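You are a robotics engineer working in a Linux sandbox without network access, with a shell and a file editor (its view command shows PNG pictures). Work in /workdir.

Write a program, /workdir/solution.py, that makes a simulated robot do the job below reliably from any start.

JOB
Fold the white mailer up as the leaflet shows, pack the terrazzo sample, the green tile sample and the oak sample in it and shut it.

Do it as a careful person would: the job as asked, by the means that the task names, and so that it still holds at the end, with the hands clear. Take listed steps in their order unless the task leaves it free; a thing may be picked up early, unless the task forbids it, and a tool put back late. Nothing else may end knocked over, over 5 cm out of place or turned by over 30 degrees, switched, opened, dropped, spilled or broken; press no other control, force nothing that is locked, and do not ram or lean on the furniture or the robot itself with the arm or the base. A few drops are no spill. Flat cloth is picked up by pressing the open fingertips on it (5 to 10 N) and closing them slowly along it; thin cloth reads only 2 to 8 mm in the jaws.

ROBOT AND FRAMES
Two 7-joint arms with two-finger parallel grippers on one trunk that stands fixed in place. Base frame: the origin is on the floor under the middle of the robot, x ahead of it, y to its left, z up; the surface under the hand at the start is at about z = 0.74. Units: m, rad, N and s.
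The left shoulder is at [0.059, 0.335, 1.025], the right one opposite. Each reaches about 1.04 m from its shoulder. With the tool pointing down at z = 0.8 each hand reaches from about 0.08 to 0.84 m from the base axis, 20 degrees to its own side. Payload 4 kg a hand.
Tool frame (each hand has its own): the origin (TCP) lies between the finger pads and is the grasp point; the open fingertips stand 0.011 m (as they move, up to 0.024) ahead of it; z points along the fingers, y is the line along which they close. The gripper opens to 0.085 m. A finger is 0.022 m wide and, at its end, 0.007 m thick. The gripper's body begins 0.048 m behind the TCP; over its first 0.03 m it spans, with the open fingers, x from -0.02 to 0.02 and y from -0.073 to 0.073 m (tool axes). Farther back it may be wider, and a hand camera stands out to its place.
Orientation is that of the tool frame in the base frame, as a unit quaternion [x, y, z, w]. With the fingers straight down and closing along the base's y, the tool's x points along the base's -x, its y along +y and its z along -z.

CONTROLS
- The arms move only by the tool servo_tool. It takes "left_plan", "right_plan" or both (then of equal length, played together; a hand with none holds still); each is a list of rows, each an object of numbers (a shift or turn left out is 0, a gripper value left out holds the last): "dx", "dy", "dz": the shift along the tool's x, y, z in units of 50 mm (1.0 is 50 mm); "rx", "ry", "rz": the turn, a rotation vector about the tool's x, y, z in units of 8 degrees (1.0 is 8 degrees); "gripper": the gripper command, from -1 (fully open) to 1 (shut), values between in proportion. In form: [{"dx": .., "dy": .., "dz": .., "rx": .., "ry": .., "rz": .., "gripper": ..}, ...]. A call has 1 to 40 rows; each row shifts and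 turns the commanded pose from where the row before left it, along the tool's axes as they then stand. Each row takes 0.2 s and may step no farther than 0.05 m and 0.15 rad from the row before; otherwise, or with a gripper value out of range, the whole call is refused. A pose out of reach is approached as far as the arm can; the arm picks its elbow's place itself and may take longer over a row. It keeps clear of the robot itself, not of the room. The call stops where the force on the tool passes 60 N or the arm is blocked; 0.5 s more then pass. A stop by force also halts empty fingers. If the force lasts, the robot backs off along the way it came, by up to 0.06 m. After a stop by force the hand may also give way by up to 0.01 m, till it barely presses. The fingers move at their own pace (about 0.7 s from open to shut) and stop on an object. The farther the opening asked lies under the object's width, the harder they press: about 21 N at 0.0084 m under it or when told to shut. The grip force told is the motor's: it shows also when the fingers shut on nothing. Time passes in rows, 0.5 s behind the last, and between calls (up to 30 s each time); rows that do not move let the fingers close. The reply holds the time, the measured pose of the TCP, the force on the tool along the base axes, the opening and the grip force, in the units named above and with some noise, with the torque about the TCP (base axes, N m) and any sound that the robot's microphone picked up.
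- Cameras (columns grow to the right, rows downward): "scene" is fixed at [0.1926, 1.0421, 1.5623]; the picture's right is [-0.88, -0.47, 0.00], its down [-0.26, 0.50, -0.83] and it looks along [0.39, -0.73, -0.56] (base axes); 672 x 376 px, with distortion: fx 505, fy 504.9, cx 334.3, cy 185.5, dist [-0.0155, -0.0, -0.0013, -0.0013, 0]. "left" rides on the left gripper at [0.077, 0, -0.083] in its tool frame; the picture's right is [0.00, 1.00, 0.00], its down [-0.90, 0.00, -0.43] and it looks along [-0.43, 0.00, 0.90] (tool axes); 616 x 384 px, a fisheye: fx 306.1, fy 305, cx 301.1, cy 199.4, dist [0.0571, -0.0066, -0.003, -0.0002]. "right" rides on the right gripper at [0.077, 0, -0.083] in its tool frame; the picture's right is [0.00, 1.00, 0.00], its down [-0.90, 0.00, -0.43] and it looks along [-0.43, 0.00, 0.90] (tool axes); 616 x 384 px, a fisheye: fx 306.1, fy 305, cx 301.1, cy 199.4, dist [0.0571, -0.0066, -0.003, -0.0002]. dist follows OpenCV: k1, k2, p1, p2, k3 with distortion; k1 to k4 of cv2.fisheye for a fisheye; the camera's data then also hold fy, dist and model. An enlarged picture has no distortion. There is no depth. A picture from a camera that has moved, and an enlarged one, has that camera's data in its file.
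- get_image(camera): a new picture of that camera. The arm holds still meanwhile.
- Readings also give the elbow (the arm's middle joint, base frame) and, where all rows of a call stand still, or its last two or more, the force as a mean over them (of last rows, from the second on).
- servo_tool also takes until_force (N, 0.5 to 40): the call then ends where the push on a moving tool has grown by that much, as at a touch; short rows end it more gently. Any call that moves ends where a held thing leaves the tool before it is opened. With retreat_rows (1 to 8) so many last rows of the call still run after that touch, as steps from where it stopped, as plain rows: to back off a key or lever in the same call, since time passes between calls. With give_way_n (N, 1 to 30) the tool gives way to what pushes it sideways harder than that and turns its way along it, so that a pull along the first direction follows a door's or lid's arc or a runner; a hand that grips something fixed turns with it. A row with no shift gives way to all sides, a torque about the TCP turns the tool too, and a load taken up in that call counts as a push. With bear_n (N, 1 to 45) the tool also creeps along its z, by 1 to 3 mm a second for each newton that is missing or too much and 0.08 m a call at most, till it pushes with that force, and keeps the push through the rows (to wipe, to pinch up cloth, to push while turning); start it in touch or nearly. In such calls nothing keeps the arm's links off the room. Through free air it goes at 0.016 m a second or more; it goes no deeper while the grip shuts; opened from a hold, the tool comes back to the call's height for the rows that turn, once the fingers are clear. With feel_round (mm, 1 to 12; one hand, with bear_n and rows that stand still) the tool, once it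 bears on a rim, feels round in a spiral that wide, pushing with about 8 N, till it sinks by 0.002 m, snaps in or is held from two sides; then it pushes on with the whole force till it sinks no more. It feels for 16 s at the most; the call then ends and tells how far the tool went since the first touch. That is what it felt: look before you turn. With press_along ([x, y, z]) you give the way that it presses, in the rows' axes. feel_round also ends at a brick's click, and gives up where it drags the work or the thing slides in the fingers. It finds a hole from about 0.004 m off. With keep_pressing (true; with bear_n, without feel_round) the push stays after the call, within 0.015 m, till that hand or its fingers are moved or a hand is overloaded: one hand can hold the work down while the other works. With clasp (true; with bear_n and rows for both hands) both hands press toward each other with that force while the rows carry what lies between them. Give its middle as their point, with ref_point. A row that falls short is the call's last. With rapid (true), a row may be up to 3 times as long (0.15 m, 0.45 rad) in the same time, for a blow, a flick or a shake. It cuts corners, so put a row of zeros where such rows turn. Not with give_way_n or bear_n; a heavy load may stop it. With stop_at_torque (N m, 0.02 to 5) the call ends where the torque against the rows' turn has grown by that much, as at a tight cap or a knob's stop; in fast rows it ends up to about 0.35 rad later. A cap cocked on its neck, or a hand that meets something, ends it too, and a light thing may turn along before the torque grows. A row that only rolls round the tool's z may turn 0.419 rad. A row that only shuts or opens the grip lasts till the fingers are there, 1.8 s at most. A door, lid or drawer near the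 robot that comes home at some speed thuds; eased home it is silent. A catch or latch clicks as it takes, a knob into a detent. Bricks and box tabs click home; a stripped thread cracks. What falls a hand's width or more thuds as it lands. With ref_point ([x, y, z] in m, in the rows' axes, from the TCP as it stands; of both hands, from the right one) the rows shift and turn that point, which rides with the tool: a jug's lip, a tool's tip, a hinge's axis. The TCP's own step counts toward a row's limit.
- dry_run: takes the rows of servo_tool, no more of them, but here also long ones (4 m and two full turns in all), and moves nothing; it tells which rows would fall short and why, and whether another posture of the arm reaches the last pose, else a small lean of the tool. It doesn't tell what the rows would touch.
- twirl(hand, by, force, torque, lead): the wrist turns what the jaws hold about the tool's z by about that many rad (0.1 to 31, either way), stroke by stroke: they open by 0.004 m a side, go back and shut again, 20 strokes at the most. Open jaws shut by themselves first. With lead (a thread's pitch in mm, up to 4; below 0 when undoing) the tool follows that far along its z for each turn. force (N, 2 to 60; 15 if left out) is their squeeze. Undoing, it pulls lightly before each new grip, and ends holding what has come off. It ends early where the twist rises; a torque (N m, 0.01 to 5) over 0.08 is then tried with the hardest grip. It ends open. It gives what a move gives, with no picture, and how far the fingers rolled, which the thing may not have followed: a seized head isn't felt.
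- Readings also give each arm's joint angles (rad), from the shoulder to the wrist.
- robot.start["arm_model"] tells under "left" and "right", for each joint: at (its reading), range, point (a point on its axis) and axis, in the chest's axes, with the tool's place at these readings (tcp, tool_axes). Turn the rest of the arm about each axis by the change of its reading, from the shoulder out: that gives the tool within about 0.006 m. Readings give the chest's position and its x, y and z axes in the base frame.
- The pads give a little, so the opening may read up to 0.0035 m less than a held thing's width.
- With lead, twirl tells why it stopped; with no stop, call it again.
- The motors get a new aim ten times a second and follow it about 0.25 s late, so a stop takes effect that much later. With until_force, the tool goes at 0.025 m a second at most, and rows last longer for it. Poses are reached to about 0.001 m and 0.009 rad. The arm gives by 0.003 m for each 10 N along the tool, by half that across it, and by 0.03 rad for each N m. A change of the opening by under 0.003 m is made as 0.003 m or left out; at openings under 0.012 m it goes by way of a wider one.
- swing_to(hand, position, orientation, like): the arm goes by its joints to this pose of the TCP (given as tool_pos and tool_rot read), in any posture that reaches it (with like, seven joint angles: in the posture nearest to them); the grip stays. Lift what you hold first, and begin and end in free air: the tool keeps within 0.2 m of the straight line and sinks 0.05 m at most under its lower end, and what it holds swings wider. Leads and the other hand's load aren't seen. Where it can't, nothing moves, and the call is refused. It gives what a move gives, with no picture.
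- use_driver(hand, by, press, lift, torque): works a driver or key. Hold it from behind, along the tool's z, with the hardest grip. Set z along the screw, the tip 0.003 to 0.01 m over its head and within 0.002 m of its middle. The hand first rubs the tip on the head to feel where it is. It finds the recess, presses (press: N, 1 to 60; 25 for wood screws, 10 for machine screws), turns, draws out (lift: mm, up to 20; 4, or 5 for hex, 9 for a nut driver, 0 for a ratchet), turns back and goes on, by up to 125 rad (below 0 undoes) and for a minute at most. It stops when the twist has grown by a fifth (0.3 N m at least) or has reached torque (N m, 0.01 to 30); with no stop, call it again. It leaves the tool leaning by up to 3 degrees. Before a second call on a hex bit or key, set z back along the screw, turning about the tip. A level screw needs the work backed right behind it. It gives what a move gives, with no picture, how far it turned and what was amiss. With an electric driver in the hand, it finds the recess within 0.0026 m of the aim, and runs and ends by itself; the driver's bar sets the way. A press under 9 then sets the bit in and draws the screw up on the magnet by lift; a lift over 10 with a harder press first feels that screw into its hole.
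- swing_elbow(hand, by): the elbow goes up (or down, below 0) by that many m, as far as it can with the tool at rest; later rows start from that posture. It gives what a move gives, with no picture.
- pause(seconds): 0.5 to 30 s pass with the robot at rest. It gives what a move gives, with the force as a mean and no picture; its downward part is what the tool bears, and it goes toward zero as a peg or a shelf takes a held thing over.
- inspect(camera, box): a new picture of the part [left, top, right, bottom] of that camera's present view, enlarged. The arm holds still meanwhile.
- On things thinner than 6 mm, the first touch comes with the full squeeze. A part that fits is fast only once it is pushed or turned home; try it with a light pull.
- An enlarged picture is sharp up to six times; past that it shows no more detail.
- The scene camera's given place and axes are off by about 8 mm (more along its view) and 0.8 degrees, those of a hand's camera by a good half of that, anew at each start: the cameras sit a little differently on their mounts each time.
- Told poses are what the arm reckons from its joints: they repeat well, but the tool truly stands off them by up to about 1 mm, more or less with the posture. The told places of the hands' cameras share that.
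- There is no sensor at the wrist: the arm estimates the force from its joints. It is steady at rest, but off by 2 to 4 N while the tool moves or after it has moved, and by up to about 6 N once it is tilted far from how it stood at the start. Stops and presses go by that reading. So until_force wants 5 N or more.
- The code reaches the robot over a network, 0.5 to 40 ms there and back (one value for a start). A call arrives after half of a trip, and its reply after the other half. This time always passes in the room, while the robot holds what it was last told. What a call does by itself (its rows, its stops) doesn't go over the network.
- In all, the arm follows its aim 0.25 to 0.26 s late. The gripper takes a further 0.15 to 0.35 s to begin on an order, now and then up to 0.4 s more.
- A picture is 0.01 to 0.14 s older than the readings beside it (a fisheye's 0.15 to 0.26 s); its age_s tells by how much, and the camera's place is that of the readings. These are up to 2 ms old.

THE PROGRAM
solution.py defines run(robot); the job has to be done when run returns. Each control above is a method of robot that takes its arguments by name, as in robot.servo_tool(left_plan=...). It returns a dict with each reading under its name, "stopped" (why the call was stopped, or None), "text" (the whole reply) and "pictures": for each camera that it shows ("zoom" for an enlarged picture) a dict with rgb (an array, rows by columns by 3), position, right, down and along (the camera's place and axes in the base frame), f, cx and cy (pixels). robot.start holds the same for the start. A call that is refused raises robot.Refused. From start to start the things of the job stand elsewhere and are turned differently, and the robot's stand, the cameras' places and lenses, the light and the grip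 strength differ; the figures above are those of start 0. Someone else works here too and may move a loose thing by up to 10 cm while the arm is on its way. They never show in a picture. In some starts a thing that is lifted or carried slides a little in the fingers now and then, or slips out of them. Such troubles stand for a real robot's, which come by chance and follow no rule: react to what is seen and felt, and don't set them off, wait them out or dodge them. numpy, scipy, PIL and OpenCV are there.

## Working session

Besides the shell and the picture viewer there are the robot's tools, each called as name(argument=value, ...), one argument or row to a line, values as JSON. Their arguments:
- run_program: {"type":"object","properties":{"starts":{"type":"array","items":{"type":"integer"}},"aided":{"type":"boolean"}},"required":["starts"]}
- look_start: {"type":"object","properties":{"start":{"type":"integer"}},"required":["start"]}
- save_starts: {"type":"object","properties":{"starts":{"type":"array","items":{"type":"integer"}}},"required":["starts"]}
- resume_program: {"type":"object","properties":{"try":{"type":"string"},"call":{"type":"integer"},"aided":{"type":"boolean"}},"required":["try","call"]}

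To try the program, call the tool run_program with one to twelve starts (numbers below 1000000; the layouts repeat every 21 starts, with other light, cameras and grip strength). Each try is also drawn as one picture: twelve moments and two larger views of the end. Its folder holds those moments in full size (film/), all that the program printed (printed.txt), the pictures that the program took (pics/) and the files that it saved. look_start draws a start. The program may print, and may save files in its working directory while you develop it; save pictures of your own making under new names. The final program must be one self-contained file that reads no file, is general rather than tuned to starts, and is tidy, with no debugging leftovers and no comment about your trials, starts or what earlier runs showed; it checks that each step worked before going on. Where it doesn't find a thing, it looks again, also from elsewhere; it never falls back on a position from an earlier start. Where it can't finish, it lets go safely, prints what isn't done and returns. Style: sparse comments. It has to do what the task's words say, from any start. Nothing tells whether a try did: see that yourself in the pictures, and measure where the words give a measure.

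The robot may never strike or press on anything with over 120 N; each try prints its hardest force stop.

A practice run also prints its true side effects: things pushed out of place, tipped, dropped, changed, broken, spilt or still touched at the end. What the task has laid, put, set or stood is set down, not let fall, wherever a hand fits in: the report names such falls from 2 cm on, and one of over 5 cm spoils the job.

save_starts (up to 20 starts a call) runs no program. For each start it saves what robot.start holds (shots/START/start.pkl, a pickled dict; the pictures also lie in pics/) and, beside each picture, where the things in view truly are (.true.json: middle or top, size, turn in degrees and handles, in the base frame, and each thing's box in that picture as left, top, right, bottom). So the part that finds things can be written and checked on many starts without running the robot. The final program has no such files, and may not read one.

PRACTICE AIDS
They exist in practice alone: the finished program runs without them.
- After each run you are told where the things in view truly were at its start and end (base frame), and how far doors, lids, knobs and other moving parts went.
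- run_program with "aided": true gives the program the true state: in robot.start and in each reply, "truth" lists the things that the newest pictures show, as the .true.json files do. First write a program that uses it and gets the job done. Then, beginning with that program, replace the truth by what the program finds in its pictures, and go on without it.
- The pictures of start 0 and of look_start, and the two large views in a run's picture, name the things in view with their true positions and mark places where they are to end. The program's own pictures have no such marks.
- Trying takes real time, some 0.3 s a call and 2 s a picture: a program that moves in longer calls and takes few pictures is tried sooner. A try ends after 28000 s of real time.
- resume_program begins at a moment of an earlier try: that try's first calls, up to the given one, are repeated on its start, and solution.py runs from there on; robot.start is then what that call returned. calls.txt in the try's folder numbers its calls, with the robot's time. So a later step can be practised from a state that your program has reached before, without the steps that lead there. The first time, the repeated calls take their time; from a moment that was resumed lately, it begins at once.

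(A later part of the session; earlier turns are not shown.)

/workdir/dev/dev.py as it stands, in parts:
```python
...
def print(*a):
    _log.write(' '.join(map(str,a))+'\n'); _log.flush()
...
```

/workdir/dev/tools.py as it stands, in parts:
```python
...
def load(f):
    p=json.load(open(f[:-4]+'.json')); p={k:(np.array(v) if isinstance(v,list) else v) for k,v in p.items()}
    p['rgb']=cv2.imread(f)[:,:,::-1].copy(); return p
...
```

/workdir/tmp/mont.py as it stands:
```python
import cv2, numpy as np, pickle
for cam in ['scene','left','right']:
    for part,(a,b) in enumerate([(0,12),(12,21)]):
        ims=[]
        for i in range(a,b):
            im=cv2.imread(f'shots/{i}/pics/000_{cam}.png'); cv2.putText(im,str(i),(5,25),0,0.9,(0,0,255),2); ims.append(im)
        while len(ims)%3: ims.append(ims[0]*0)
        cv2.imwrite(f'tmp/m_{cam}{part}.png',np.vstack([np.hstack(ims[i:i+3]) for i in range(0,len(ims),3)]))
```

```bash
cd /workdir; cat src/g_job.py; cat dev/dev.py; cat dev/x2.py; cat dev/b
```

```text
# ---------------------------------------------------------------- the job


class Job(Folder):
    """goal is the mailer's place for the work. samples holds the places of those that are not packed yet."""

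    def __init__(self, robot):
        super().__init__(robot)
        self.edge, self.goal, self.samples, self.stack = None, None, dict.fromkeys(SAMPLES), CARD

    def flat(self):
        return self.angles['front'] < 15

    def in_place(self):
        return self.M.near(self.goal, *((10, 3) if self.flat() else (45, 12)))

    def first_look(self):
        """The mailer is to lie square to the table's edge, with its front wall over it."""
        for side in HAND:
            self.rig.swing(side, AHEAD(OVERVIEWS[0].mirrored(side)))
        for pose in OVERVIEWS:
            views = self.views_from(AHEAD, LOOKING_BACK, pose)
            self.edge = table_edge(views)
            if self.edge and self.eyes.blank(views, calibrate=True):
                self.goal = Place(np.clip(480, self.edge + 62, self.edge + 85), 0, -90, TABLE_Z)
                self.record('first', views)  #dev
                return
        self.record('lost', views)  #dev
        raise Trouble("the blank or the table's edge was not found")

    def survey(self):
        views = []
        for pose in OVERVIEWS:
            views += self.views_from(AHEAD, pose)
            mailer = self.eyes.blank(views) if self.flat() else self.shape()
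            seen = mailer and {name: self.eyes.sample(name, views, mailer) for name in self.samples}
            if mailer and all(seen.values()):
                self.M, self.samples = mailer.place, seen
                self.record('survey', views)  #dev
                return
        self.record('lost', views)  #dev
        raise Trouble('the blank or a sample was not found')

    def calibrate(self):
        close_by = tip_at((140, 90, 190), axes(-EZ, EY), 85), LOOKS[1].shifted(0, 0, -40), LOOKS[0]
        views = self.views_from(self.M, *close_by)
        blank = self.eyes.blank(views, calibrate=True)
        self.M = blank.place if blank else self.M
        self.record('calibrated', views)  #dev
        return blank and self.in_place()

    def drag(self, ways, check):
        """Presses the fingertips on a thing and takes it along, if they do find it there."""
        def over(pose, up):
            return pose.backed(up * .7).shifted(0, 0, up * .3)

        self.rig.move({side: [over(way[0], 220), over(way[0], 100)] for side, way in ways.items()})
        self.rig.approach({side: over(way[0], 6) for side, way in ways.items()})
        self.rig.move({side: [pressing(way[0], side, 14)] for side, way in ways.items()}, pace=4)
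        self.feel('pressed')  #dev
        if any(self.rig.pose(side).p[2] < self.rig.aim[side].p[2] + 4 for side in ways):
            raise Trouble('the fingertips felt nothing')
        check()
        self.rig.move({side: [pressing(pose, side, 14) for pose in way] for side, way in ways.items()}, pace=12)
        self.feel('dragged')  #dev
        self.rig.move({side: [way[-1].shifted(0, 0, 5), over(way[-1], 220)] for side, way in ways.items()})

    def along(self, points, height, side):
        """Fingertip poses on a level face; the hand leans where it would not reach upright."""
        far = max(from_shoulder(points, side), key=np.linalg.norm)
        lean = np.degrees(np.arcsin(np.clip((np.linalg.norm(far) - 660) / 325, 0, .62)))
        R = axes(lifted(unit(far)) * sin(lean) - EZ * cos(lean), EX if self.flat() else -side * EY)
        return [resting(*point[:2], R, 0, TABLE_Z + height) for point in points]

    def slide(self, stroke):
        if self.flat():
            across = turn(EZ, -90 - stroke[0].toward(stroke[-1], .5).yaw) @ (100 * EX)
            ways = {side: self.along([place.world(MIDDLE * EY + side * across) for place in stroke], CARD, side)
                    for side in HAND}
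        else:
            ways = {side: [place(hold.mirrored(side)) for place in stroke] for side in HAND for hold in
                    [ON_WALL if self.shape().latched(side) else ON_BASE if self.curled(side) else ON_FLAP]}
        self.drag(ways, lambda: self.confirm(self.eyes.views()))
        self.M = stroke[-1]

    def next_move(self):
        """The next slide or drag toward a good layout, or None."""
        mailer = self.shape()
        if self.in_place():
            swept, names = [], [name for name in self.samples if not lies_well(name, self.samples, mailer)]
            if not names:
                return None
        else:
            strokes, swept, names = plan_slide(mailer, self.goal, self.samples)
            if not names:
                return lambda: self.slide(strokes[0])
        name, goal = plan_drag(names, self.samples, self.goal if swept else self.M, mailer.polygons(), swept, self.edge)
        start, side = self.samples[name].o, side_of(self.samples[name].o)
        print('drag', name, start, goal.o)  #dev
        return lambda: self.drag({side: self.along([start, goal.o], SAMPLES[name][2], side)}, lambda: None)

    def arrange(self):
        """Brings the mailer to its place, and the samples out of the way but within reach."""
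        for _ in range(20):
            self.survey()
            move = self.next_move()
            if move:
                self.attempt(move)
                if not self.flat():
                    self.look()
            elif not self.flat() or self.calibrate():
                self.both(HOME)
                return
        raise Trouble('the mailer and the samples could not be laid out')

    def attempt(self, action):
        try:
            action()
        except Trouble as trouble:
            print(f'Backing off: {trouble}.')
            self.withdraw()

    def achieve(self, action, done, tries=4):
        """Repeats an action, which is told how often it has failed, till it is seen to have worked."""
        for failures in range(tries):
            if (failures or not self.in_place()) and self.angles['lid'] < 10:
                self.arrange()
            self.attempt(lambda: action(failures))
            self.look()
            if done():
                return
            print('NOT DONE', failures)  #dev
        raise Trouble(f'{tries} tries did not work')

    @contextmanager
    def carrying(self, side, *way_back):
        """After a trouble, takes the sample back if the hand still has it."""
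        try:
            yield
        except Trouble:
            if self.rig.holds(side, 3):
                self.rig.go(side, *way_back, pace=15, carrying=True)
            raise

    def take(self, name, side):
        place, width, mailer = self.samples[name], SAMPLES[name][1], self.shape()
        grip = grip_on(name, place, mailer).opened(85)
        self.rig.go(side, grip.shifted(0, 0, 240), grip.shifted(0, 0, 80))
        views = self.eyes.views([side])
        seen = self.eyes.sample(name, views, mailer) or place
        self.record('hover', views)  #dev
        if not seen.near(place, 15, 15, 180):
            raise Trouble(f'the {name} sample has moved')
        grip = grip_on(name, seen, mailer).opened(width + 26)
        self.rig.go(side, grip.shifted(0, 0, 30), pace=15)
        self.rig.approach({side: grip}, slack=2)
        grip = grip.opened(width - 9)
        self.rig.go(side, *[grip] * 6)
        print('grip', self.rig.pose(side).opening, self.rig.read(side, 'grip_force'))  #dev
        if not self.rig.holds(side, 3) or self.rig.holds(side, 15):
            raise Trouble(f'the fingers missed the {name} sample')
        return grip

    def put_in(self, name, side):
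        """Carries a sample round the lid, low over the table, and sets it on the stack."""
        grip, width = self.take(name, side), SAMPLES[name][1]

        def at(x, z, opening=width - 9):
            return self.placed(side, tip_at((x, -4, z), axes(-EZ, -EX), width).opened(opening))

        outward = side * max(300 - side * self.M.local(grip.p)[0], 0) * self.M.R @ EX
        way = [grip, grip.shifted(0, 0, 30), grip.shifted(*outward).shifted(0, 0, 30), at(300, 36)]
        with self.carrying(side, *way[2::-1]):
            self.rig.go(side, *way, pace=20, carrying=True)
            self.confirm(self.eyes.views([-side]))
            way, low = [at(300, 36), at(240, 100), at(0, 100)], max(25, self.stack + 7)
            with self.carrying(side, *way[::-1]):
                self.rig.go(side, *way, pace=20, carrying=True)
                self.rig.approach({side: at(0, low)}, slack=10, carrying=True)
        self.note('down')  #dev
        self.rig.go(side, *[self.rig.aim[side].opened(width + 7)] * 4)
        self.rig.go(side, at(0, low + 25, width + 7), at(0, 125, width + 7), pace=10)
        self.go(side, HOME)

    def stack_grew(self):
        """Feels for the top of what lies in the box."""
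        probe, before = resting(0, -4, axes(-EZ, -EY), 0), self.stack
        self.go(1, probe.shifted(0, 0, 130), probe.shifted(0, 0, 80))
        self.rig.approach({1: self.M(probe.shifted(0, 0, before - CARD))}, slack=80)
        self.stack = max(self.M.local(self.rig.pose(1).tip())[2], before)
        self.feel('stack %.1f' % self.stack)  #dev
        self.go(1, probe.shifted(0, 0, 130), HOME)
        return self.stack > before + 8

    def pack(self, name):
        self.arrange()
        self.achieve(lambda _: self.put_in(name, side_of(self.samples[name].o)), self.stack_grew, tries=6)
        del self.samples[name]

    def steps(self):
        """What is to be done, in the leaflet's order."""
        def step(action, done, *sides):
            return lambda: self.achieve(lambda failures: action(*sides, failures), lambda: done(*sides))

        yield 'find the blank', self.first_look
        yield 'make room', self.arrange
        yield 'raise the front wall', step(self.raise_front, lambda: self.angles['front'] > 70)
        yield 'raise the back wall', step(self.raise_back, lambda: self.angles['back'] > 68)
        for side, hand in HAND.items():
            yield f'fold the {hand} ears in', step(self.fold_ears, lambda side: not self.open_ears(side), side)
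        for side, hand in HAND.items():
            yield f'raise the {hand} wall', step(self.raise_side, lambda side: self.angles['outer', side] > 28, side)
            yield f'latch the {hand} wall', step(self.latch_side, lambda side: self.shape().latched(side), side)
        yield 'lay the lid back', step(self.lay_lid_back, lambda: self.angles['lid'] < -12)
        for name in SAMPLES:
            yield f'pack the {name} sample', lambda name=name: self.pack(name)
        yield 'fold the wings in', step(self.fold_wings, self.wings_in)
        yield 'shut the lid', step(self.shut_lid, lambda: self.angles['lid'] > 83)


def run(robot):
    job = Job(robot)
    steps = list(job.steps())
    for index, (_, step) in enumerate(steps):
        print('==', _)  #dev
        try:
            step()
        except (Trouble, robot.Refused) as trouble:
            print(f'Stopped: {trouble}. Not done:', ', '.join(task for task, _ in steps[index:]))
            with suppress(robot.Refused):
                job.withdraw()
            return
    print('The mailer is folded, packed and shut.')

# ================= dev harness
import builtins, pickle, traceback
_log=open('log.txt','w')
def print(*a):
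    _log.write(' '.join(map(str,a))+'\n'); _log.flush()
np.set_printoptions(precision=1,suppress=True,linewidth=200)
TRUTH={}; NCALL=[0]; LOOKLOG=[]
_call=Rig.call
def call(self,name,**a):
    r=_call(self,name,**a); NCALL[0]+=1
    if name=='get_image':
        for k in (r.get('truth') or []): TRUTH[k['name'].replace('white mailer ','')]=k
    elif name=='servo_tool': TRUTH['stale']=1
    bad=[l for l in r['text'].split('\n') if 'out of reach' in l or 'sound' in l or 'hear' in l or 'click' in l]
    if r['stopped'] or bad: print('   !! call',NCALL[0]+CALL0,name,r['stopped'],bad)
    return r
Rig.call=call
_vinit=View.__init__
def vinit(self,picture,side,mount):
    _vinit(self,picture,side,mount); self.call=NCALL[0]+CALL0
    self.meta={k:v for k,v in picture.items() if k!='rgb'}; self.png=cv2.imencode('.png',picture['rgb'])[1]
View.__init__=vinit
_vs=Eyes.views; LASTV=[0]
def vs(self,*a,**k):
    if LASTV[0]<0 or NCALL[0]-LASTV[0]>2: TRUTH.clear()
    r=_vs(self,*a,**k); LASTV[0]=NCALL[0]; return r
Eyes.views=vs
TN={'front wall':'front','back wall':'back','lid':'lid','tuck flap':'tuck'}
for s,h in HAND.items():
    for a,b in (('front ear','front ear'),('back ear','back ear'),('lid wing','wing'),('outer wall','outer'),('wall top','top'),('inner wall','inner')): TN[h+' '+a]=(b,s)
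PIV={'back wall':(0,51.6),'front wall':(0,-51.6),'left outer wall':(-93.3,0),'right outer wall':(93.3,0)}
def nm(n): return n if isinstance(n,str) else {'front ear':'fe','back ear':'be'}.get(n[0],n[0][0])+'RL'[n[1]<0]
KNOWN={}
def true_state():
    T=TRUTH; P=[]; Q=[]; m=T.get('white mailer')
    if m: P.append((0,0)); Q.append(m['centre'][:2])
    for k,v in PIV.items():
        if k in T: P.append(v); Q.append(T[k]['pivot'][:2])
    KNOWN.update({TN[k]:v['now'] for k,v in T.items() if k in TN})
    if len(P)<2-bool(m): return None,dict(KNOWN)
    P=np.array(P,float); Q=np.array(Q)*1000; p=P-P.mean(0); q=Q-Q.mean(0)
    a=np.degrees(np.arctan2((p[:,0]*q[:,1]-p[:,1]*q[:,0]).sum(),(p*q).sum()))
    if m: a=m['yaw']+(np.clip(wrap(a-m['yaw']),-.45,.45) if len(P)>2 else 0)
    t=Q.mean(0)-turn(EZ,a)[:2,:2]@P.mean(0)
    return Place(t[0],t[1],a,740),dict(KNOWN)
def angs(A):
    o=[]
    for k in ('front','back','lid','tuck'):
        if abs(A.get(k,0))>=1: o.append('%s=%.0f'%(k[0] if k in('front','back') else k,A[k]))
    for k,t in (('front ear','fe'),('back ear','be'),('outer','o'),('top','t'),('inner','i'),('wing','w')):
        if max(abs(A.get((k,s),0)) for s in HAND)>=1: o.append('%s=%.0f/%.0f'%(t,A.get((k,1),0),A.get((k,-1),0)))
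    return ' '.join(o)
def pl(M): return M and '(%.1f %.1f %.1f)'%(M.x,M.y,M.yaw)
def feel(self,tag):
    rig=self.rig; M=self.M
    print('#%d %.0fs'%(NCALL[0]+CALL0,rig.state['time_s']),tag,*['| %s %s o%.0f F%s j%s'%(HAND[s][0],M.local(rig.pose(s).tip()),rig.pose(s).opening,(M.R.T@rig.force(s)).round().astype(int),np.degrees(rig.read(s,'joint angles')[4:]).round().astype(int)) for s in HAND])
def note(self,tag):
    feel(self,tag)
    if NOTECAMS and self.rig.robot.start.get('truth') is not None:
        TRUTH.clear()
        for c in NOTECAMS: self.rig.picture(c)
        M,A=true_state(); print('      T',pl(M),' '.join('%s=%.0f'%(nm(TN[k]),v['now']) for k,v in TRUTH.items() if k in TN and abs(v['now']-self.angles[TN[k]])>3),'tilt',TRUTH.get('white mailer',{}).get('tilt'))
def record(self,tag,views,guess=None,ranges=None):
    M,A=true_state(); S={k:(v['centre'],v['yaw'],v['tilt']) for k,v in TRUTH.items() if 'sample' in k}
    F={TN[k]:v['now'] for k,v in TRUTH.items() if k in TN}; E=self.M
    err=M and E and np.array([E.x-M.x,E.y-M.y,wrap(E.yaw-M.yaw)])
    print('#%d %.0fs'%(NCALL[0]+CALL0,self.rig.state['time_s']),tag.upper(),pl(E),'err',err,angs(self.angles),'| true:',' '.join('%s=%.0f'%(nm(k),v) for k,v in F.items() if abs(v-self.angles[k])>4),*(['%s%s'%(k[0],np.r_[np.array(v[0])*1000,v[1:]].round().astype(int)) for k,v in S.items()] if tag in('survey','hover','held') or self.angles['lid']<-5 else []))
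    if tag in('calibrated',): print('   mounts',self.eyes.mounts,'edge',self.edge)
    LASTV[0]=-1
    with open('looks.pkl','ab') as f:
        pickle.dump(dict(tag=tag,call=NCALL[0]+CALL0,views=[(v.side,v.meta,v.png) for v in views],est=self.M and (self.M.x,self.M.y,self.M.yaw),angles=dict(self.angles),
            true=M and (M.x,M.y,M.yaw),true_angles=A,seen=list(TRUTH),samples=S,mounts={s:m.copy() for s,m in self.eyes.mounts.items()},white=dict(self.eyes.white),edge=self.edge,stack=self.stack,
            places={k:p and (p.x,p.y,p.yaw) for k,p in self.samples.items()},guess=guess and ((guess.place.x,guess.place.y,guess.place.yaw),guess.angles),ranges=ranges),f)
def restore(robot):
    J=Job(robot); S=STATE; J.M=Place(*S['est'],740); J.angles.update(S['angles']); J.edge=S['edge']
    J.eyes.mounts={s:np.array(v) for s,v in S['mounts'].items()}; J.eyes.white={s:np.float32(v) for s,v in S['white'].items()}
    J.samples={k:v and Place(*v,740) for k,v in S['places'].items()}
    J.goal=Place(np.clip(480,J.edge+62,J.edge+85),0,-90,740); J.stack=S.get('stack',3)
    return J
def carry_on(robot,first):
    J=restore(robot); J.look(); S=list(J.steps()); Job.steps=lambda s:S[[n for n,_ in S].index(first):]
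    globals()['Job']=lambda r:J; _run(robot)
NOTECAMS=('scene','right')
Job.note=note; Job.feel=feel; Job.record=record
_run=run
def run(robot):
    try: main(robot)
    except Exception: print(traceback.format_exc())
def main(robot): _run(robot)

def main(robot):
    self=restore(robot); rig=self.rig; side=1
    self.press(-1,ON_FLAP,40); self.straighten_walls(0)
    R = axes((0, sin(24), -cos(24)), -EY)
    def at(x, z, opening=60): return tip_at((x, 18, z), R, opening, -np.sign(R[0, 1]))
    def astride(z, opening, x=90): return tip_at((x, 18, z), R, opening)
    self.go(side, at(235, 190), at(235, 64))
    self.go(side, at(200, 59), at(160, 82), at(125, 102), at(100, 112), at(75, 112), at(55, 99), at(46, 82), pace=12)
    self.go(side, at(44, 66, 55), at(47, 52, 52), at(52, 40, 46), pace=6)
    self.go(side, *[astride(np.interp(w, [12, 43], [26, 39]), w, 96 - w / 2) for w in sweep(43, 12.5, 3.2)], pace=3)
    self.note('26')
    for opening,force in ((12.5,12),(12.5,22),(10.5,22),(10.5,32),(10.5,42),(10.5,50),(9.5,22),(9.5,36),(9.5,50),(0,50)):
        P=pressing(self.placed(side, astride(12, opening)), side, force)
        rig.go(side,P.opened(rig.aim[side].opening),pace=3)
        if opening!=rig.aim[side].opening: rig.go(side,*[P]*8)
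        self.note('o%.1f F%d got %.1f g%.0f'%(opening,force,rig.pose(side).opening,rig.read(side,'grip_force')))
        if rig.clicks: break
#!/bin/bash
# b [exp.py] [CALL0] : build solution.py (with dev harness + experiment if given)
cd /workdir
python3 - "$@" <<'P'
import sys,glob
s='\n'.join(open(f).read() for f in sorted(glob.glob('src/*.py')))
if len(sys.argv)>1:
    s+='\nCALL0=%s\n'%(sys.argv[2] if len(sys.argv)>2 else 0)+open('dev/dev.py').read()+open('dev/common.py').read()+open('dev/'+sys.argv[1]).read()
    if len(sys.argv)>3:
        import pickle,numpy as np
        f=open(glob.glob('runs/%s*/looks.pkl'%sys.argv[3])[0],'rb'); R=[]
        try:
            while True: R.append(pickle.load(f))
        except EOFError: pass
        r=[r for r in R if r['call']<=int(sys.argv[2])][-1]
        def plain(x): return {k:plain(v) for k,v in x.items()} if isinstance(x,dict) else None if x is None else np.round(np.float64(x),3).tolist()
        s+='\nSTATE=%r\n'%{k:plain(r[k]) for k in ('est','angles','edge','mounts','white','places','stack') if k in r}
else: s=''.join(l for l in s.splitlines(True) if not l.rstrip().endswith('#dev'))
open('solution.py','w').write(s); compile(s,'solution.py','exec')
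P
```

```bash
cd /workdir; ls runs | tail -12; ls runs/048*; ls runs/048*/pics | tail -12; cat runs/048*/log.txt | tail -40
```

```text
040_start8
041_start8
042_start8
043_start8
044_start8
045_start8
046_start0
046_start1
046_start12
046_start3
047_start12
048_start3
calls.txt
film
film.png
log.txt
pics
printed.txt
solution.py
403_scene.json
403_scene.png
404_right.json
404_right.png
406_scene.json
406_scene.png
407_right.json
407_right.png
410_scene.json
410_scene.png
411_right.json
411_right.png
#328 734s 26 | r [89.9 20.1 31.1] o14 F[ 1 -2 10] j[82 39 69] | l [-199.7    0.3    2.7] o0 F[-2 -6 44] j[ 50  44 132]
      T (506.6 7.6 -92.0) iR=126 oR=90 tR=48 beR=90 back=84 front=86 tilt 0
#331 736s o12.5 F12 got 13.6 g3 | r [90.  19.5 13. ] o14 F[ 2 -1 14] j[86 38 65] | l [-199.7    0.3    2.7] o0 F[-2 -6 44] j[ 51  44 132]
      T (506.6 7.6 -92.0) oR=90 iR=122 beR=90 tR=54 back=84 front=86 tilt 0
#334 737s o12.5 F22 got 13.3 g3 | r [89.9 19.4 11.2] o13 F[ 2  0 21] j[86 38 65] | l [-199.7    0.3    2.7] o0 F[-2 -5 44] j[ 51  44 132]
      T (506.6 7.6 -92.0) oR=90 iR=107 beR=89 tR=70 back=84 front=86 tilt 0
#338 740s o10.5 F22 got 12.9 g10 | r [90.1 19.3 11.1] o13 F[ 2  0 23] j[86 38 66] | l [-199.7    0.3    2.7] o0 F[-2 -5 44] j[ 51  44 132]
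      T (506.6 7.6 -92.0) oR=90 iR=107 beR=89 tR=70 back=84 front=86 tilt 0
#341 741s o10.5 F32 got 12.9 g9 | r [90.2 19.3 11.1] o13 F[ 3  2 32] j[86 38 65] | l [-199.7    0.3    2.7] o0 F[-2 -5 44] j[ 51  44 132]
      T (506.6 7.6 -92.0) oR=90 iR=107 beR=89 tR=70 back=84 front=86 tilt 0
#344 742s o10.5 F42 got 12.9 g9 | r [90.3 19.5 10.9] o13 F[ 4  1 43] j[86 37 65] | l [-199.7    0.3    2.7] o0 F[-2 -5 44] j[ 51  44 132]
      T (506.6 7.6 -92.0) oR=90 iR=107 beR=89 tR=70 back=84 front=86 tilt 1
#347 743s o10.5 F50 got 12.9 g9 | r [90.2 19.5 10.8] o13 F[ 6  1 51] j[86 37 65] | l [-199.7    0.3    2.7] o0 F[-2 -5 43] j[ 51  44 132]
      T (506.6 7.6 -92.0) oR=90 iR=107 beR=89 tR=70 back=84 front=86 tilt 1
#351 748s o9.5 F22 got 11.6 g8 | r [91.5 19.5 11.2] o12 F[ 2  1 24] j[85 38 66] | l [-199.7    0.3    2.7] o0 F[-2 -5 44] j[ 51  44 132]
      T (506.6 7.6 -92.0) oR=90 iR=108 beR=90 tR=70 back=84 front=86 tilt 1
#354 749s o9.5 F36 got 11.2 g8 | r [91.5 19.5 11.1] o11 F[ 4  1 36] j[85 38 66] | l [-199.7    0.3    2.7] o0 F[-2 -5 44] j[ 51  44 132]
      T (506.6 7.6 -92.0) oR=90 iR=108 beR=90 tR=70 oL=-2 back=84 front=86 tilt 1
#357 750s o9.5 F50 got 11.2 g8 | r [91.4 19.5 10.9] o11 F[ 6  2 52] j[85 37 65] | l [-199.7    0.3    2.7] o0 F[-2 -5 44] j[ 51  44 132]
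      T (506.6 7.6 -92.0) oR=90 iR=108 beR=90 tR=70 oL=-2 back=84 front=86 tilt 1
#361 753s o0.0 F50 got 9.5 g44 | r [92.  19.3 10.7] o10 F[ 8  1 53] j[86 37 65] | l [-199.7    0.3    2.7] o0 F[-2 -5 44] j[ 51  44 132]
      T (506.6 8.0 -92.2) oR=90 iR=108 beR=90 tR=73 oL=-5 back=84 front=86 tilt 1
```

```bash
cd /workdir; cat dev/mont.py; python3 - <<'P'
import cv2,numpy as np
a=cv2.imread('runs/048_start3/pics/410_scene.png'); b=cv2.imread('runs/048_start3/pics/411_right.png')
print(a.shape,b.shape)
P
ls runs/048_start3/film; cat runs/048_start3/calls.txt | tail -5; python3 -c "
import json;d=json.load(open('/workdir/shots/3/pics/000_scene.true.json')) if False else None
"; ls shots/3 shots/3/pics
```

```text
import cv2, numpy as np, sys, glob
def mont(fs,out,cols=3,w=672,h=384):
    ims=[]
    for f in fs:
        im=cv2.imread(f); s=min(w/im.shape[1],h/im.shape[0]); im=cv2.resize(im,None,fx=s,fy=s,interpolation=cv2.INTER_AREA if s<1 else cv2.INTER_CUBIC)
        c=np.zeros((h,w,3),np.uint8); c[:im.shape[0],:im.shape[1]]=im[:h,:w]
        cv2.putText(c,f.split('/')[-1][:-4],(4,16),0,0.55,(0,0,255),2); ims.append(c)
    while len(ims)%cols: ims.append(ims[0]*0)
    cv2.imwrite(out,np.vstack([np.hstack(ims[i:i+cols]) for i in range(0,len(ims),cols)]))
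if __name__=='__main__':
    # mont.py cols width files...
    cols=int(sys.argv[1]); w=int(sys.argv[2]); mont(sys.argv[3:],'/workdir/tmp/a.png',cols,w,int(w*384/672))
(376, 672, 3) (384, 616, 3)
00_0s.png
01_42s.png
02_82s.png
03_146s.png
04_211s.png
05_304s.png
06_422s.png
07_601s.png
08_736s.png
09_742s.png
10_749s.png
11_753s.png
359 750.1 s get_image
360 750.8 s servo_tool
361 753.3 s servo_tool
362 753.4 s get_image
363 753.4 s get_image
shots/3:
pics
start.pkl

shots/3/pics:
000_left.json
000_left.png
000_left.true.json
000_right.json
000_right.png
000_right.true.json
000_scene.json
000_scene.png
000_scene.true.json
```

View /workdir/runs/048_start3/film.png

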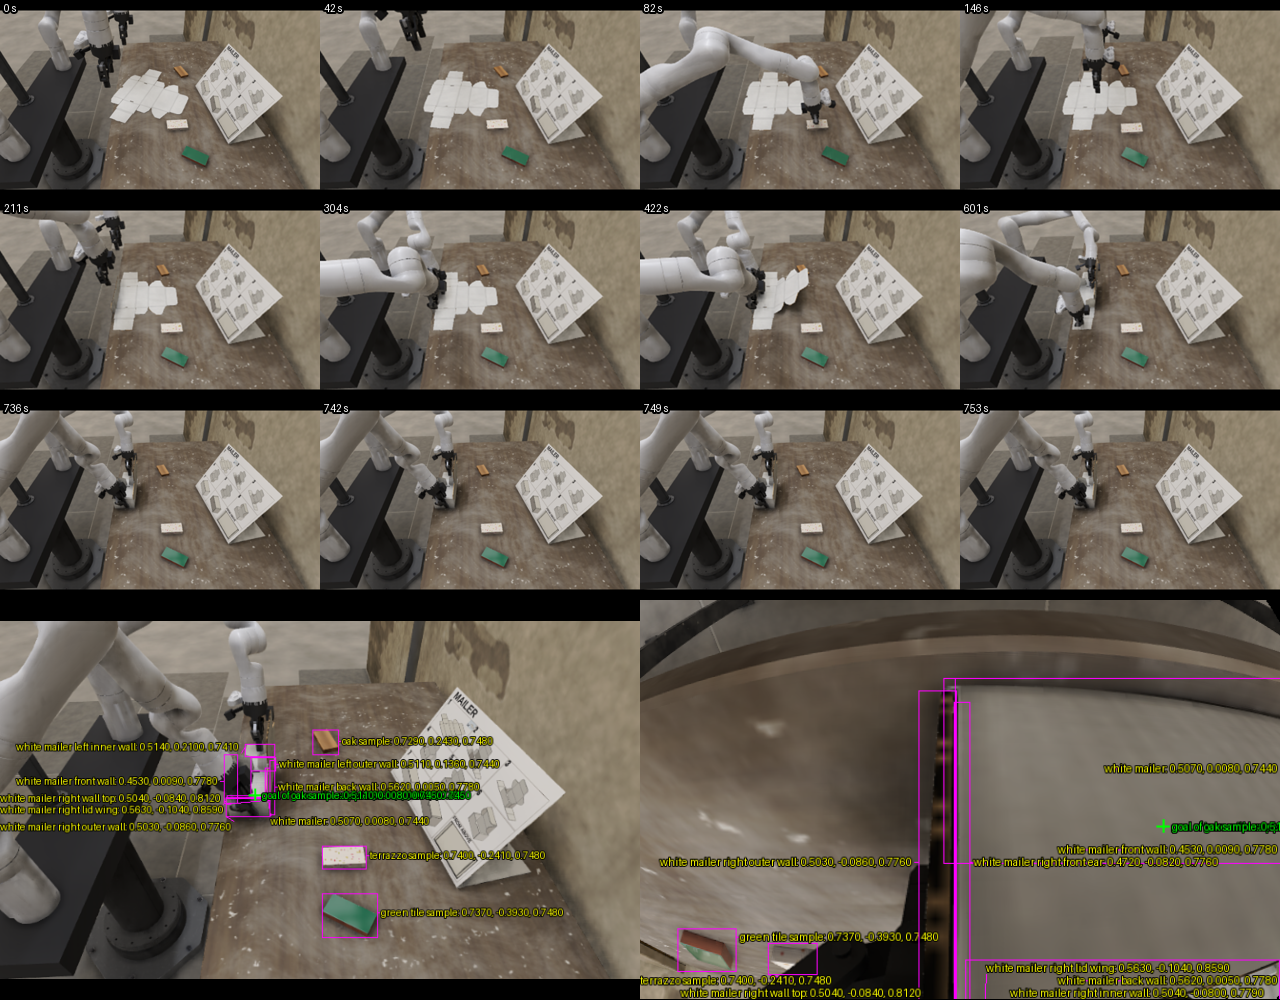

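```bash
cd /workdir; for s in 0 1 12 3; do echo "=== $s"; grep -n -A26 "latch the right" runs/046_start$s/log.txt | cut -c1-190 | head -30; done
```

```text
=== 0
152:== latch the right wall
153-#427 946s CONFIRM 0.66 86 1.5 (476.4 1.3 -90.4) err [ 0.8 -0.2 -0.1] f=80 b=78 lid=5 fe=87/88 be=86/84 o=43/1 i=30/-1 w=2/-0 | true: 
154-#434 973s straight | r [200.9 -42.  212.1] o85 F[-1  0  2] j[ 33  69 127] | l [-198.4   -3.8    2.5] o0 F[-2 -2 33] j[ 50  37 126]
155-      T (475.6 1.4 -90.4) iR=26 front=85 back=84 tilt 0
156-   !! call 441 servo_tool stopped in row 3 (right hand): the held thing left the tool; the commanded pose is now the measured one []
157-   !! call 443 servo_tool None ['heard: click']
158-#443 991s F36 | r [91.4 18.3 10.7] o10 F[ 5 -2 40] j[94 42 57] | l [-198.5   -3.8    2.6] o0 F[-1 -8 39] j[ 50  37 127]
159-      T (475.8 0.0 -90.0) oR=90 iR=94 beR=89 tR=87 back=85 front=86 tilt 0
160-#458 1010s LOOK 0.66 (478.3 0.4 -90.3) err [ 1.3 -0.2 -0.3] f=89 b=88 lid=5 tuck=-1 fe=90/88 be=90/84 o=90/1 t=92/-1 i=88/-1 w=2/-0 | true: 
161-== raise the left wall
162-#464 1022s CONFIRM 0.73 74 1.1 (478.3 0.4 -90.3) err [ 1.  -0.4 -0.2] f=89 b=88 lid=5 tuck=-1 fe=90/88 be=90/84 o=90/1 t=92/-1 i=88/-1 w=2/-0 | true: 
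163-#466 1027s preload | r [23.3 -7.4  3. ] o0 F[ 2 -2 26] j[56 50 99] | l [-204.8  -24.3    2.3] o62 F[-6  0  2] j[ 52  39 118]
164-      T (477.2 0.8 -90.0)  tilt 0
165-#469 1032s curled | r [23.4 -7.4  3. ] o0 F[ 2 -2 26] j[56 50 99] | l [-169.4  -23.9   73.5] o62 F[-5  0  7] j[ 41  38 134]
166-      T (477.2 0.8 -90.0) iL=63 tL=6 tilt 0
167-#479 1042s LOOK 0.56 (478.0 0.1 -90.4) err [ 0.4 -0.7 -0.2] f=89 b=88 lid=5 tuck=-1 fe=90/88 be=90/83 o=90/1 t=92/-1 i=88/32 w=2/-0 | true: 
168-#481 1047s hook | r [22.9 -7.   2.9] o0 F[ 2 -1 27] j[56 50 99] | l [-201.5  -19.5   42.5] o48 F[0 2 0] j[ 38  37 155]
169-      T (477.6 0.8 -90.2)  tilt 0
170-#484 1053s side | r [22.9 -7.   2.9] o0 F[ 2 -1 26] j[56 50 99] | l [-42.6 -19.9 128.5] o48 F[-1  2  0] j[ 33  28 136]
171-      T (477.6 0.8 -90.2) iL=54 tL=10 tilt 0
172-#498 1071s LOOK 0.56 (478.0 0.7 -90.4) err [ 1.  -0.  -0.4] f=89 b=87 lid=5 tuck=-2 fe=90/90 be=90/85 o=90/42 t=92/-0 i=88/35 w=1/0 | true: 
173-== latch the left wall
174-#504 1085s CONFIRM 0.64 72 0.9 (478.0 0.7 -90.4) err [ 0.7 -0.2 -0.3] f=89 b=87 lid=5 tuck=-2 fe=90/90 be=90/85 o=90/42 t=92/-0 i=88/35 w=1/0 | true: 
175-   !! call 510 servo_tool None ['heard: click']
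176-#510 1103s F36 | r [ 84.7 -14.4  72.1] o0 F[ 0  1 13] j[ 43  41 118] | l [-90.3  19.   11.6] o9 F[-2  0 38] j[95 39 57]
177-      T (477.0 0.7 -90.0) oL=90 iL=100 beL=90 tL=80 tilt 0
178-   find 0.52250236 230.87802 0.52250236 230.87802 0.3003710383629837
=== 1
149:== latch the right wall
150-#368 812s CONFIRM 0.70 94 0.8 (480.4 2.3 -91.6) err [-0.3 -0.2 -0.2] f=81 b=77 lid=3 fe=87/87 be=81/85 o=41/1 i=33/-1 w=1/-0 | true: iR=25 tR=6
151-#375 838s straight | r [201.3 -43.1 211.8] o85 F[ 2 -1  2] j[ 32  69 127] | l [-197.4   -1.7    2.7] o0 F[-2 -2 35] j[ 48  38 130]
152-      T (480.6 2.4 -91.5) iR=25 tR=6 front=87 back=83 tilt 0
153-   !! call 381 servo_tool stopped in row 11 (right hand): the held thing left the tool; the commanded pose is now the measured one []
154-   !! call 382 servo_tool stopped in row 1 (right hand): the held thing left the tool; the commanded pose is now the measured one []
155-   !! call 384 servo_tool stopped in row 3 (right hand): the held thing left the tool; the commanded pose is now the measured one []
156-#386 860s F36 | r [93.8 19.3 14.1] o10 F[11 -7 46] j[94 41 55] | l [-197.9   -1.8    2.5] o0 F[-1 -4 37] j[ 48  38 130]
157-      T (481.6 -1.4 -91.5) oR=90 iR=117 beR=90 tR=62 back=81 front=87 tilt 0
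158-#389 861s F44 | r [93.8 19.4 12.9] o10 F[ 9 -7 53] j[94 41 55] | l [-197.9   -1.8    2.5] o0 F[-1 -4 37] j[ 48  38 130]
159-      T (481.6 -1.4 -91.5) oR=90 iR=110 beR=90 tR=70 back=81 front=87 tilt 0
160-#392 862s F50 | r [93.7 19.4 12.5] o10 F[10 -6 60] j[94 40 55] | l [-197.9   -1.8    2.5] o0 F[-1 -4 36] j[ 48  38 130]
161-      T (481.6 -1.4 -91.5) oR=90 iR=108 beR=90 tR=72 back=81 front=87 tilt 0
162-#396 868s F22 | r [91.9 18.7 11.6] o13 F[ 6 -1 28] j[91 39 58] | l [-197.9   -1.7    2.5] o0 F[-1 -5 37] j[ 48  38 130]
163-      T (481.6 -1.4 -91.5) oR=90 iR=106 beR=90 tR=70 back=81 front=87 tilt 0
164-#400 874s F36 | r [93.7 18.3 11.4] o10 F[11 -2 41] j[91 39 58] | l [-197.9   -1.8    2.5] o0 F[-1 -4 37] j[ 48  38 130]
165-      T (481.6 -1.4 -91.5) oR=90 iR=104 beR=90 tR=76 back=81 front=87 tilt 0
166-#403 875s F44 | r [93.7 18.3 10.9] o10 F[11 -2 51] j[91 39 58] | l [-197.9   -1.8    2.5] o0 F[-1 -4 37] j[ 49  38 130]
167-      T (481.6 -1.4 -91.5) oR=90 iR=101 beR=90 tR=79 back=81 front=87 tilt 0
168-   !! call 406 servo_tool None ['heard: click']
169-#406 876s F50 | r [93.7 18.3 10.2] o10 F[11  0 56] j[91 39 58] | l [-198.    -1.8    2.5] o0 F[-1 -4 37] j[ 49  38 130]
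170-      T (481.6 -1.4 -91.5) oR=90 iR=99 beR=90 tR=82 back=82 front=88 tilt 0
171-#421 895s LOOK 0.68 (481.6 -1.2 -91.5) err [-0.4 -0.5 -0.3] f=89 b=88 lid=3 fe=90/87 be=90/84 o=90/1 t=92/-1 i=88/-1 w=1/-0 | true: 
172-== raise the left wall
173-#427 906s CONFIRM 0.68 67 0.8 (481.6 -1.2 -91.5) err [-0.2 -0.6 -0.2] f=89 b=88 lid=3 fe=90/87 be=90/84 o=90/1 t=92/-1 i=88/-1 w=1/-0 | true: 
174-#429 910s preload | r [25.2 -9.2  2.6] o0 F[ 6 -3 28] j[55 48 99] | l [-205.7  -23.9    2.4] o62 F[-8  1  7] j[ 51  40 120]
175-      T (481.8 -0.6 -91.3) iR=91 tR=88 tilt 0
=== 12
102:== latch the right wall
103-#325 698s CONFIRM 0.72 107 0.6 (470.2 3.0 -91.6) err [ 0.9  0.2 -0. ] f=81 b=78 lid=4 fe=86/87 be=87/84 o=42/1 t=-1/-1 i=30/-1 w=1/-0 | true: iR=26
104-#332 725s straight | r [200.5 -39.6 210.5] o85 F[0 1 1] j[ 33  68 125] | l [-198.9   -1.2    2.9] o0 F[-3  0 31] j[ 52  39 126]
105-      T (469.3 2.7 -91.7) iR=26 tR=2 front=87 back=84 tilt 0
106-   !! call 339 servo_tool stopped in row 2 (right hand): the held thing left the tool; the commanded pose is now the measured one []
107-   !! call 341 servo_tool None ['heard: click']
108-#341 743s F36 | r [91.3 19.8 11.2] o10 F[ 5  1 38] j[95 43 54] | l [-199.6   -1.4    2.7] o0 F[-2 -6 38] j[ 52  39 125]
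109-      T (469.2 1.2 -91.8) oR=90 iR=99 tR=81 feR=89 back=84 front=86 tilt 0
110-#356 761s LOOK 0.65 (470.1 1.4 -91.5) err [1.1 0.4 0.3] f=89 b=88 lid=4 fe=90/87 be=90/84 o=90/1 t=92/-1 i=88/-1 w=1/-0 | true: tR=87 iR=92
111-== raise the left wall
112-#362 773s CONFIRM 0.67 67 0.4 (470.1 1.4 -91.5) err [0.9 0.2 0.3] f=89 b=88 lid=4 fe=90/87 be=90/84 o=90/1 t=92/-1 i=88/-1 w=1/-0 | true: iR=92 tR=87
113-#364 777s preload | r [23.7 -7.4  2.7] o0 F[ 2 -1 24] j[57 50 96] | l [-205.1  -24.8    2.5] o62 F[-5 -2  5] j[ 54  40 117]
114-      T (469.2 1.2 -91.8) iR=92 tR=87 tilt 0
115-#367 781s curled | r [23.7 -7.4  2.7] o0 F[ 2 -1 24] j[57 50 96] | l [-168.   -25.    73.2] o63 F[-4 -1  6] j[ 42  39 134]
116-      T (469.2 1.2 -91.8) iL=66 iR=92 tR=87 tL=5 tilt 0
117-   find 0.5442449 112.84242 0.5442449 112.84242 0.49955367545880935
118-#377 791s LOOK 0.54 (469.7 1.7 -91.6) err [ 0.3  0.4 -0. ] f=89 b=88 lid=4 fe=90/88 be=90/84 o=90/1 t=92/-1 i=88/34 w=1/-0 | true: iR=92 tR=87
119-#379 796s hook | r [23.9 -7.   2.7] o0 F[ 2 -1 24] j[57 50 96] | l [-199.4  -20.    43.7] o48 F[0 0 0] j[ 37  37 157]
120-      T (469.4 1.2 -91.6) iR=92 tR=87 tilt 0
121-#382 802s side | r [23.9 -6.9  2.7] o0 F[ 2 -1 24] j[57 50 96] | l [-41.3 -19.7 127.7] o48 F[0 0 2] j[ 31  29 138]
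122-      T (469.4 1.3 -91.5) iL=57 iR=92 tR=87 tL=8 tilt 0
123-#396 819s LOOK 0.60 (470.3 1.5 -91.6) err [1.3 0.2 0.2] f=89 b=88 lid=4 fe=90/88 be=90/85 o=90/42 t=92/-1 i=88/36 w=1/-0 | true: tR=87 iR=92
124-== latch the left wall
125-#402 832s CONFIRM 0.58 60 0.2 (470.3 1.5 -91.6) err [1.  0.2 0.3] f=89 b=88 lid=4 fe=90/88 be=90/85 o=90/42 t=92/-1 i=88/36 w=1/-0 | true: iR=92
126-   !! call 408 servo_tool None ['heard: click']
127-#408 849s F36 | r [ 82.8 -15.3  71.5] o0 F[ 0  2 12] j[ 45  40 115] | l [-89.9  19.2  11.6] o9 F[-2 -1 37] j[96 38 56]
128-      T (469.0 1.3 -91.8) oL=90 iL=98 beL=90 tL=82 tilt 0
=== 3
101:== latch the right wall
102-#319 695s CONFIRM 0.72 98 1.1 (506.6 7.7 -92.3) err [ 0.  -0.2 -0.1] f=80 b=79 lid=4 tuck=-1 fe=87/89 be=86/84 o=43/1 t=-1/-1 i=31/-1 w=2/-0 | true: 
103-#326 722s straight | r [200.4 -41.1 210.9] o85 F[0 1 0] j[ 33  70 127] | l [-197.8   -1.6    2.9] o0 F[-1 -5 33] j[ 50  44 132]
104-      T (506.7 7.7 -91.9) iR=27 front=86 back=84 tilt 0
105-#334 740s F36 | r [92.1 17.5 19.5] o9 F[ 9 -6 49] j[89 38 62] | l [-197.8   -1.6    2.9] o0 F[ 0 -4 31] j[ 50  44 132]
106-      T (506.8 7.6 -91.8) iR=119 oR=90 beR=90 tR=60 back=84 front=86 tilt 0
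107-#337 741s F44 | r [92.1 17.6 19.3] o9 F[ 9 -6 55] j[90 38 60] | l [-197.8   -1.6    2.9] o0 F[ 0 -3 31] j[ 50  44 132]
108-      T (506.8 7.6 -91.8) iR=118 oR=90 beR=90 tR=62 back=84 front=86 tilt 0
109-#340 742s F50 | r [92.1 17.8 17.5] o9 F[ 9 -6 57] j[92 38 58] | l [-197.8   -1.6    2.9] o0 F[ 0 -3 31] j[ 50  44 132]
110-      T (506.8 7.6 -91.8) iR=115 oR=90 beR=90 tR=64 back=84 front=86 tilt 0
111-#344 748s F22 | r [90.  15.  11.2] o13 F[ 1  0 22] j[86 37 65] | l [-197.8   -1.6    2.9] o0 F[-1 -4 32] j[ 50  44 132]
112-      T (506.8 7.6 -91.8) oR=90 iR=106 beR=89 tR=70 back=84 front=86 tilt 0
113-#348 754s F36 | r [92.1 16.3 13. ] o9 F[ 8 -3 38] j[87 37 64] | l [-197.8   -1.5    2.9] o0 F[-1 -4 32] j[ 50  44 132]
114-      T (507.0 7.6 -91.8) oR=90 iR=116 beR=90 tR=64 back=84 front=86 tilt 0
115-#351 755s F44 | r [92.1 16.3 12.9] o9 F[ 8 -3 45] j[88 37 63] | l [-197.8   -1.6    2.9] o0 F[ 0 -4 32] j[ 50  44 132]
116-      T (507.0 7.6 -91.8) oR=90 iR=116 beR=90 tR=64 back=84 front=86 tilt 0
117-#354 756s F50 | r [92.1 16.3 12.7] o9 F[ 9 -3 52] j[88 37 62] | l [-197.8   -1.6    2.9] o0 F[ 0 -4 31] j[ 50  44 132]
118-      T (507.0 7.6 -91.8) oR=90 iR=114 beR=90 tR=66 back=84 front=86 tilt 0
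119-#358 763s F22 | r [90.  14.4 11.3] o13 F[ 3  1 20] j[86 38 65] | l [-197.8   -1.5    2.9] o0 F[-1 -4 32] j[ 50  44 132]
120-      T (507.0 7.6 -91.8) oR=90 iR=106 beR=89 tR=70 back=84 front=86 tilt 0
121-#362 768s F36 | r [91.9 14.7 12.3] o9 F[ 6 -3 37] j[87 37 64] | l [-197.8   -1.5    2.9] o0 F[-1 -4 32] j[ 50  44 132]
122-      T (507.2 7.6 -91.8) oR=90 iR=114 beR=90 tR=66 back=84 front=86 tilt 0
123-#365 769s F44 | r [91.9 14.7 12.1] o9 F[ 8 -4 47] j[87 37 63] | l [-197.8   -1.5    2.9] o0 F[ 0 -3 32] j[ 50  44 132]
124-      T (507.2 7.6 -91.8) oR=90 iR=113 beR=90 tR=67 back=84 front=86 tilt 0
125-#368 770s F50 | r [91.9 14.5 11.7] o9 F[ 8 -3 52] j[88 37 63] | l [-197.8   -1.5    2.9] o0 F[ 0 -3 31] j[ 50  44 132]
126-      T (507.2 7.6 -91.8) oR=90 iR=111 beR=90 tR=69 back=84 front=86 tilt 0
127-#383 788s LOOK 0.68 (507.6 7.8 -92.1) err [-0.6 -0.3 -0.1] f=86 b=83 lid=5 tuck=-1 fe=88/89 be=86/84 o=91/1 t=67/-1 i=50/-1 w=2/-0 | true: iR=108
--
258:Stopped: 4 tries did not work. Not done: latch the right wall, raise the left wall, latch the left wall, lay the lid back, pack the terrazzo sample, pack the green tile sample, pack the 
```

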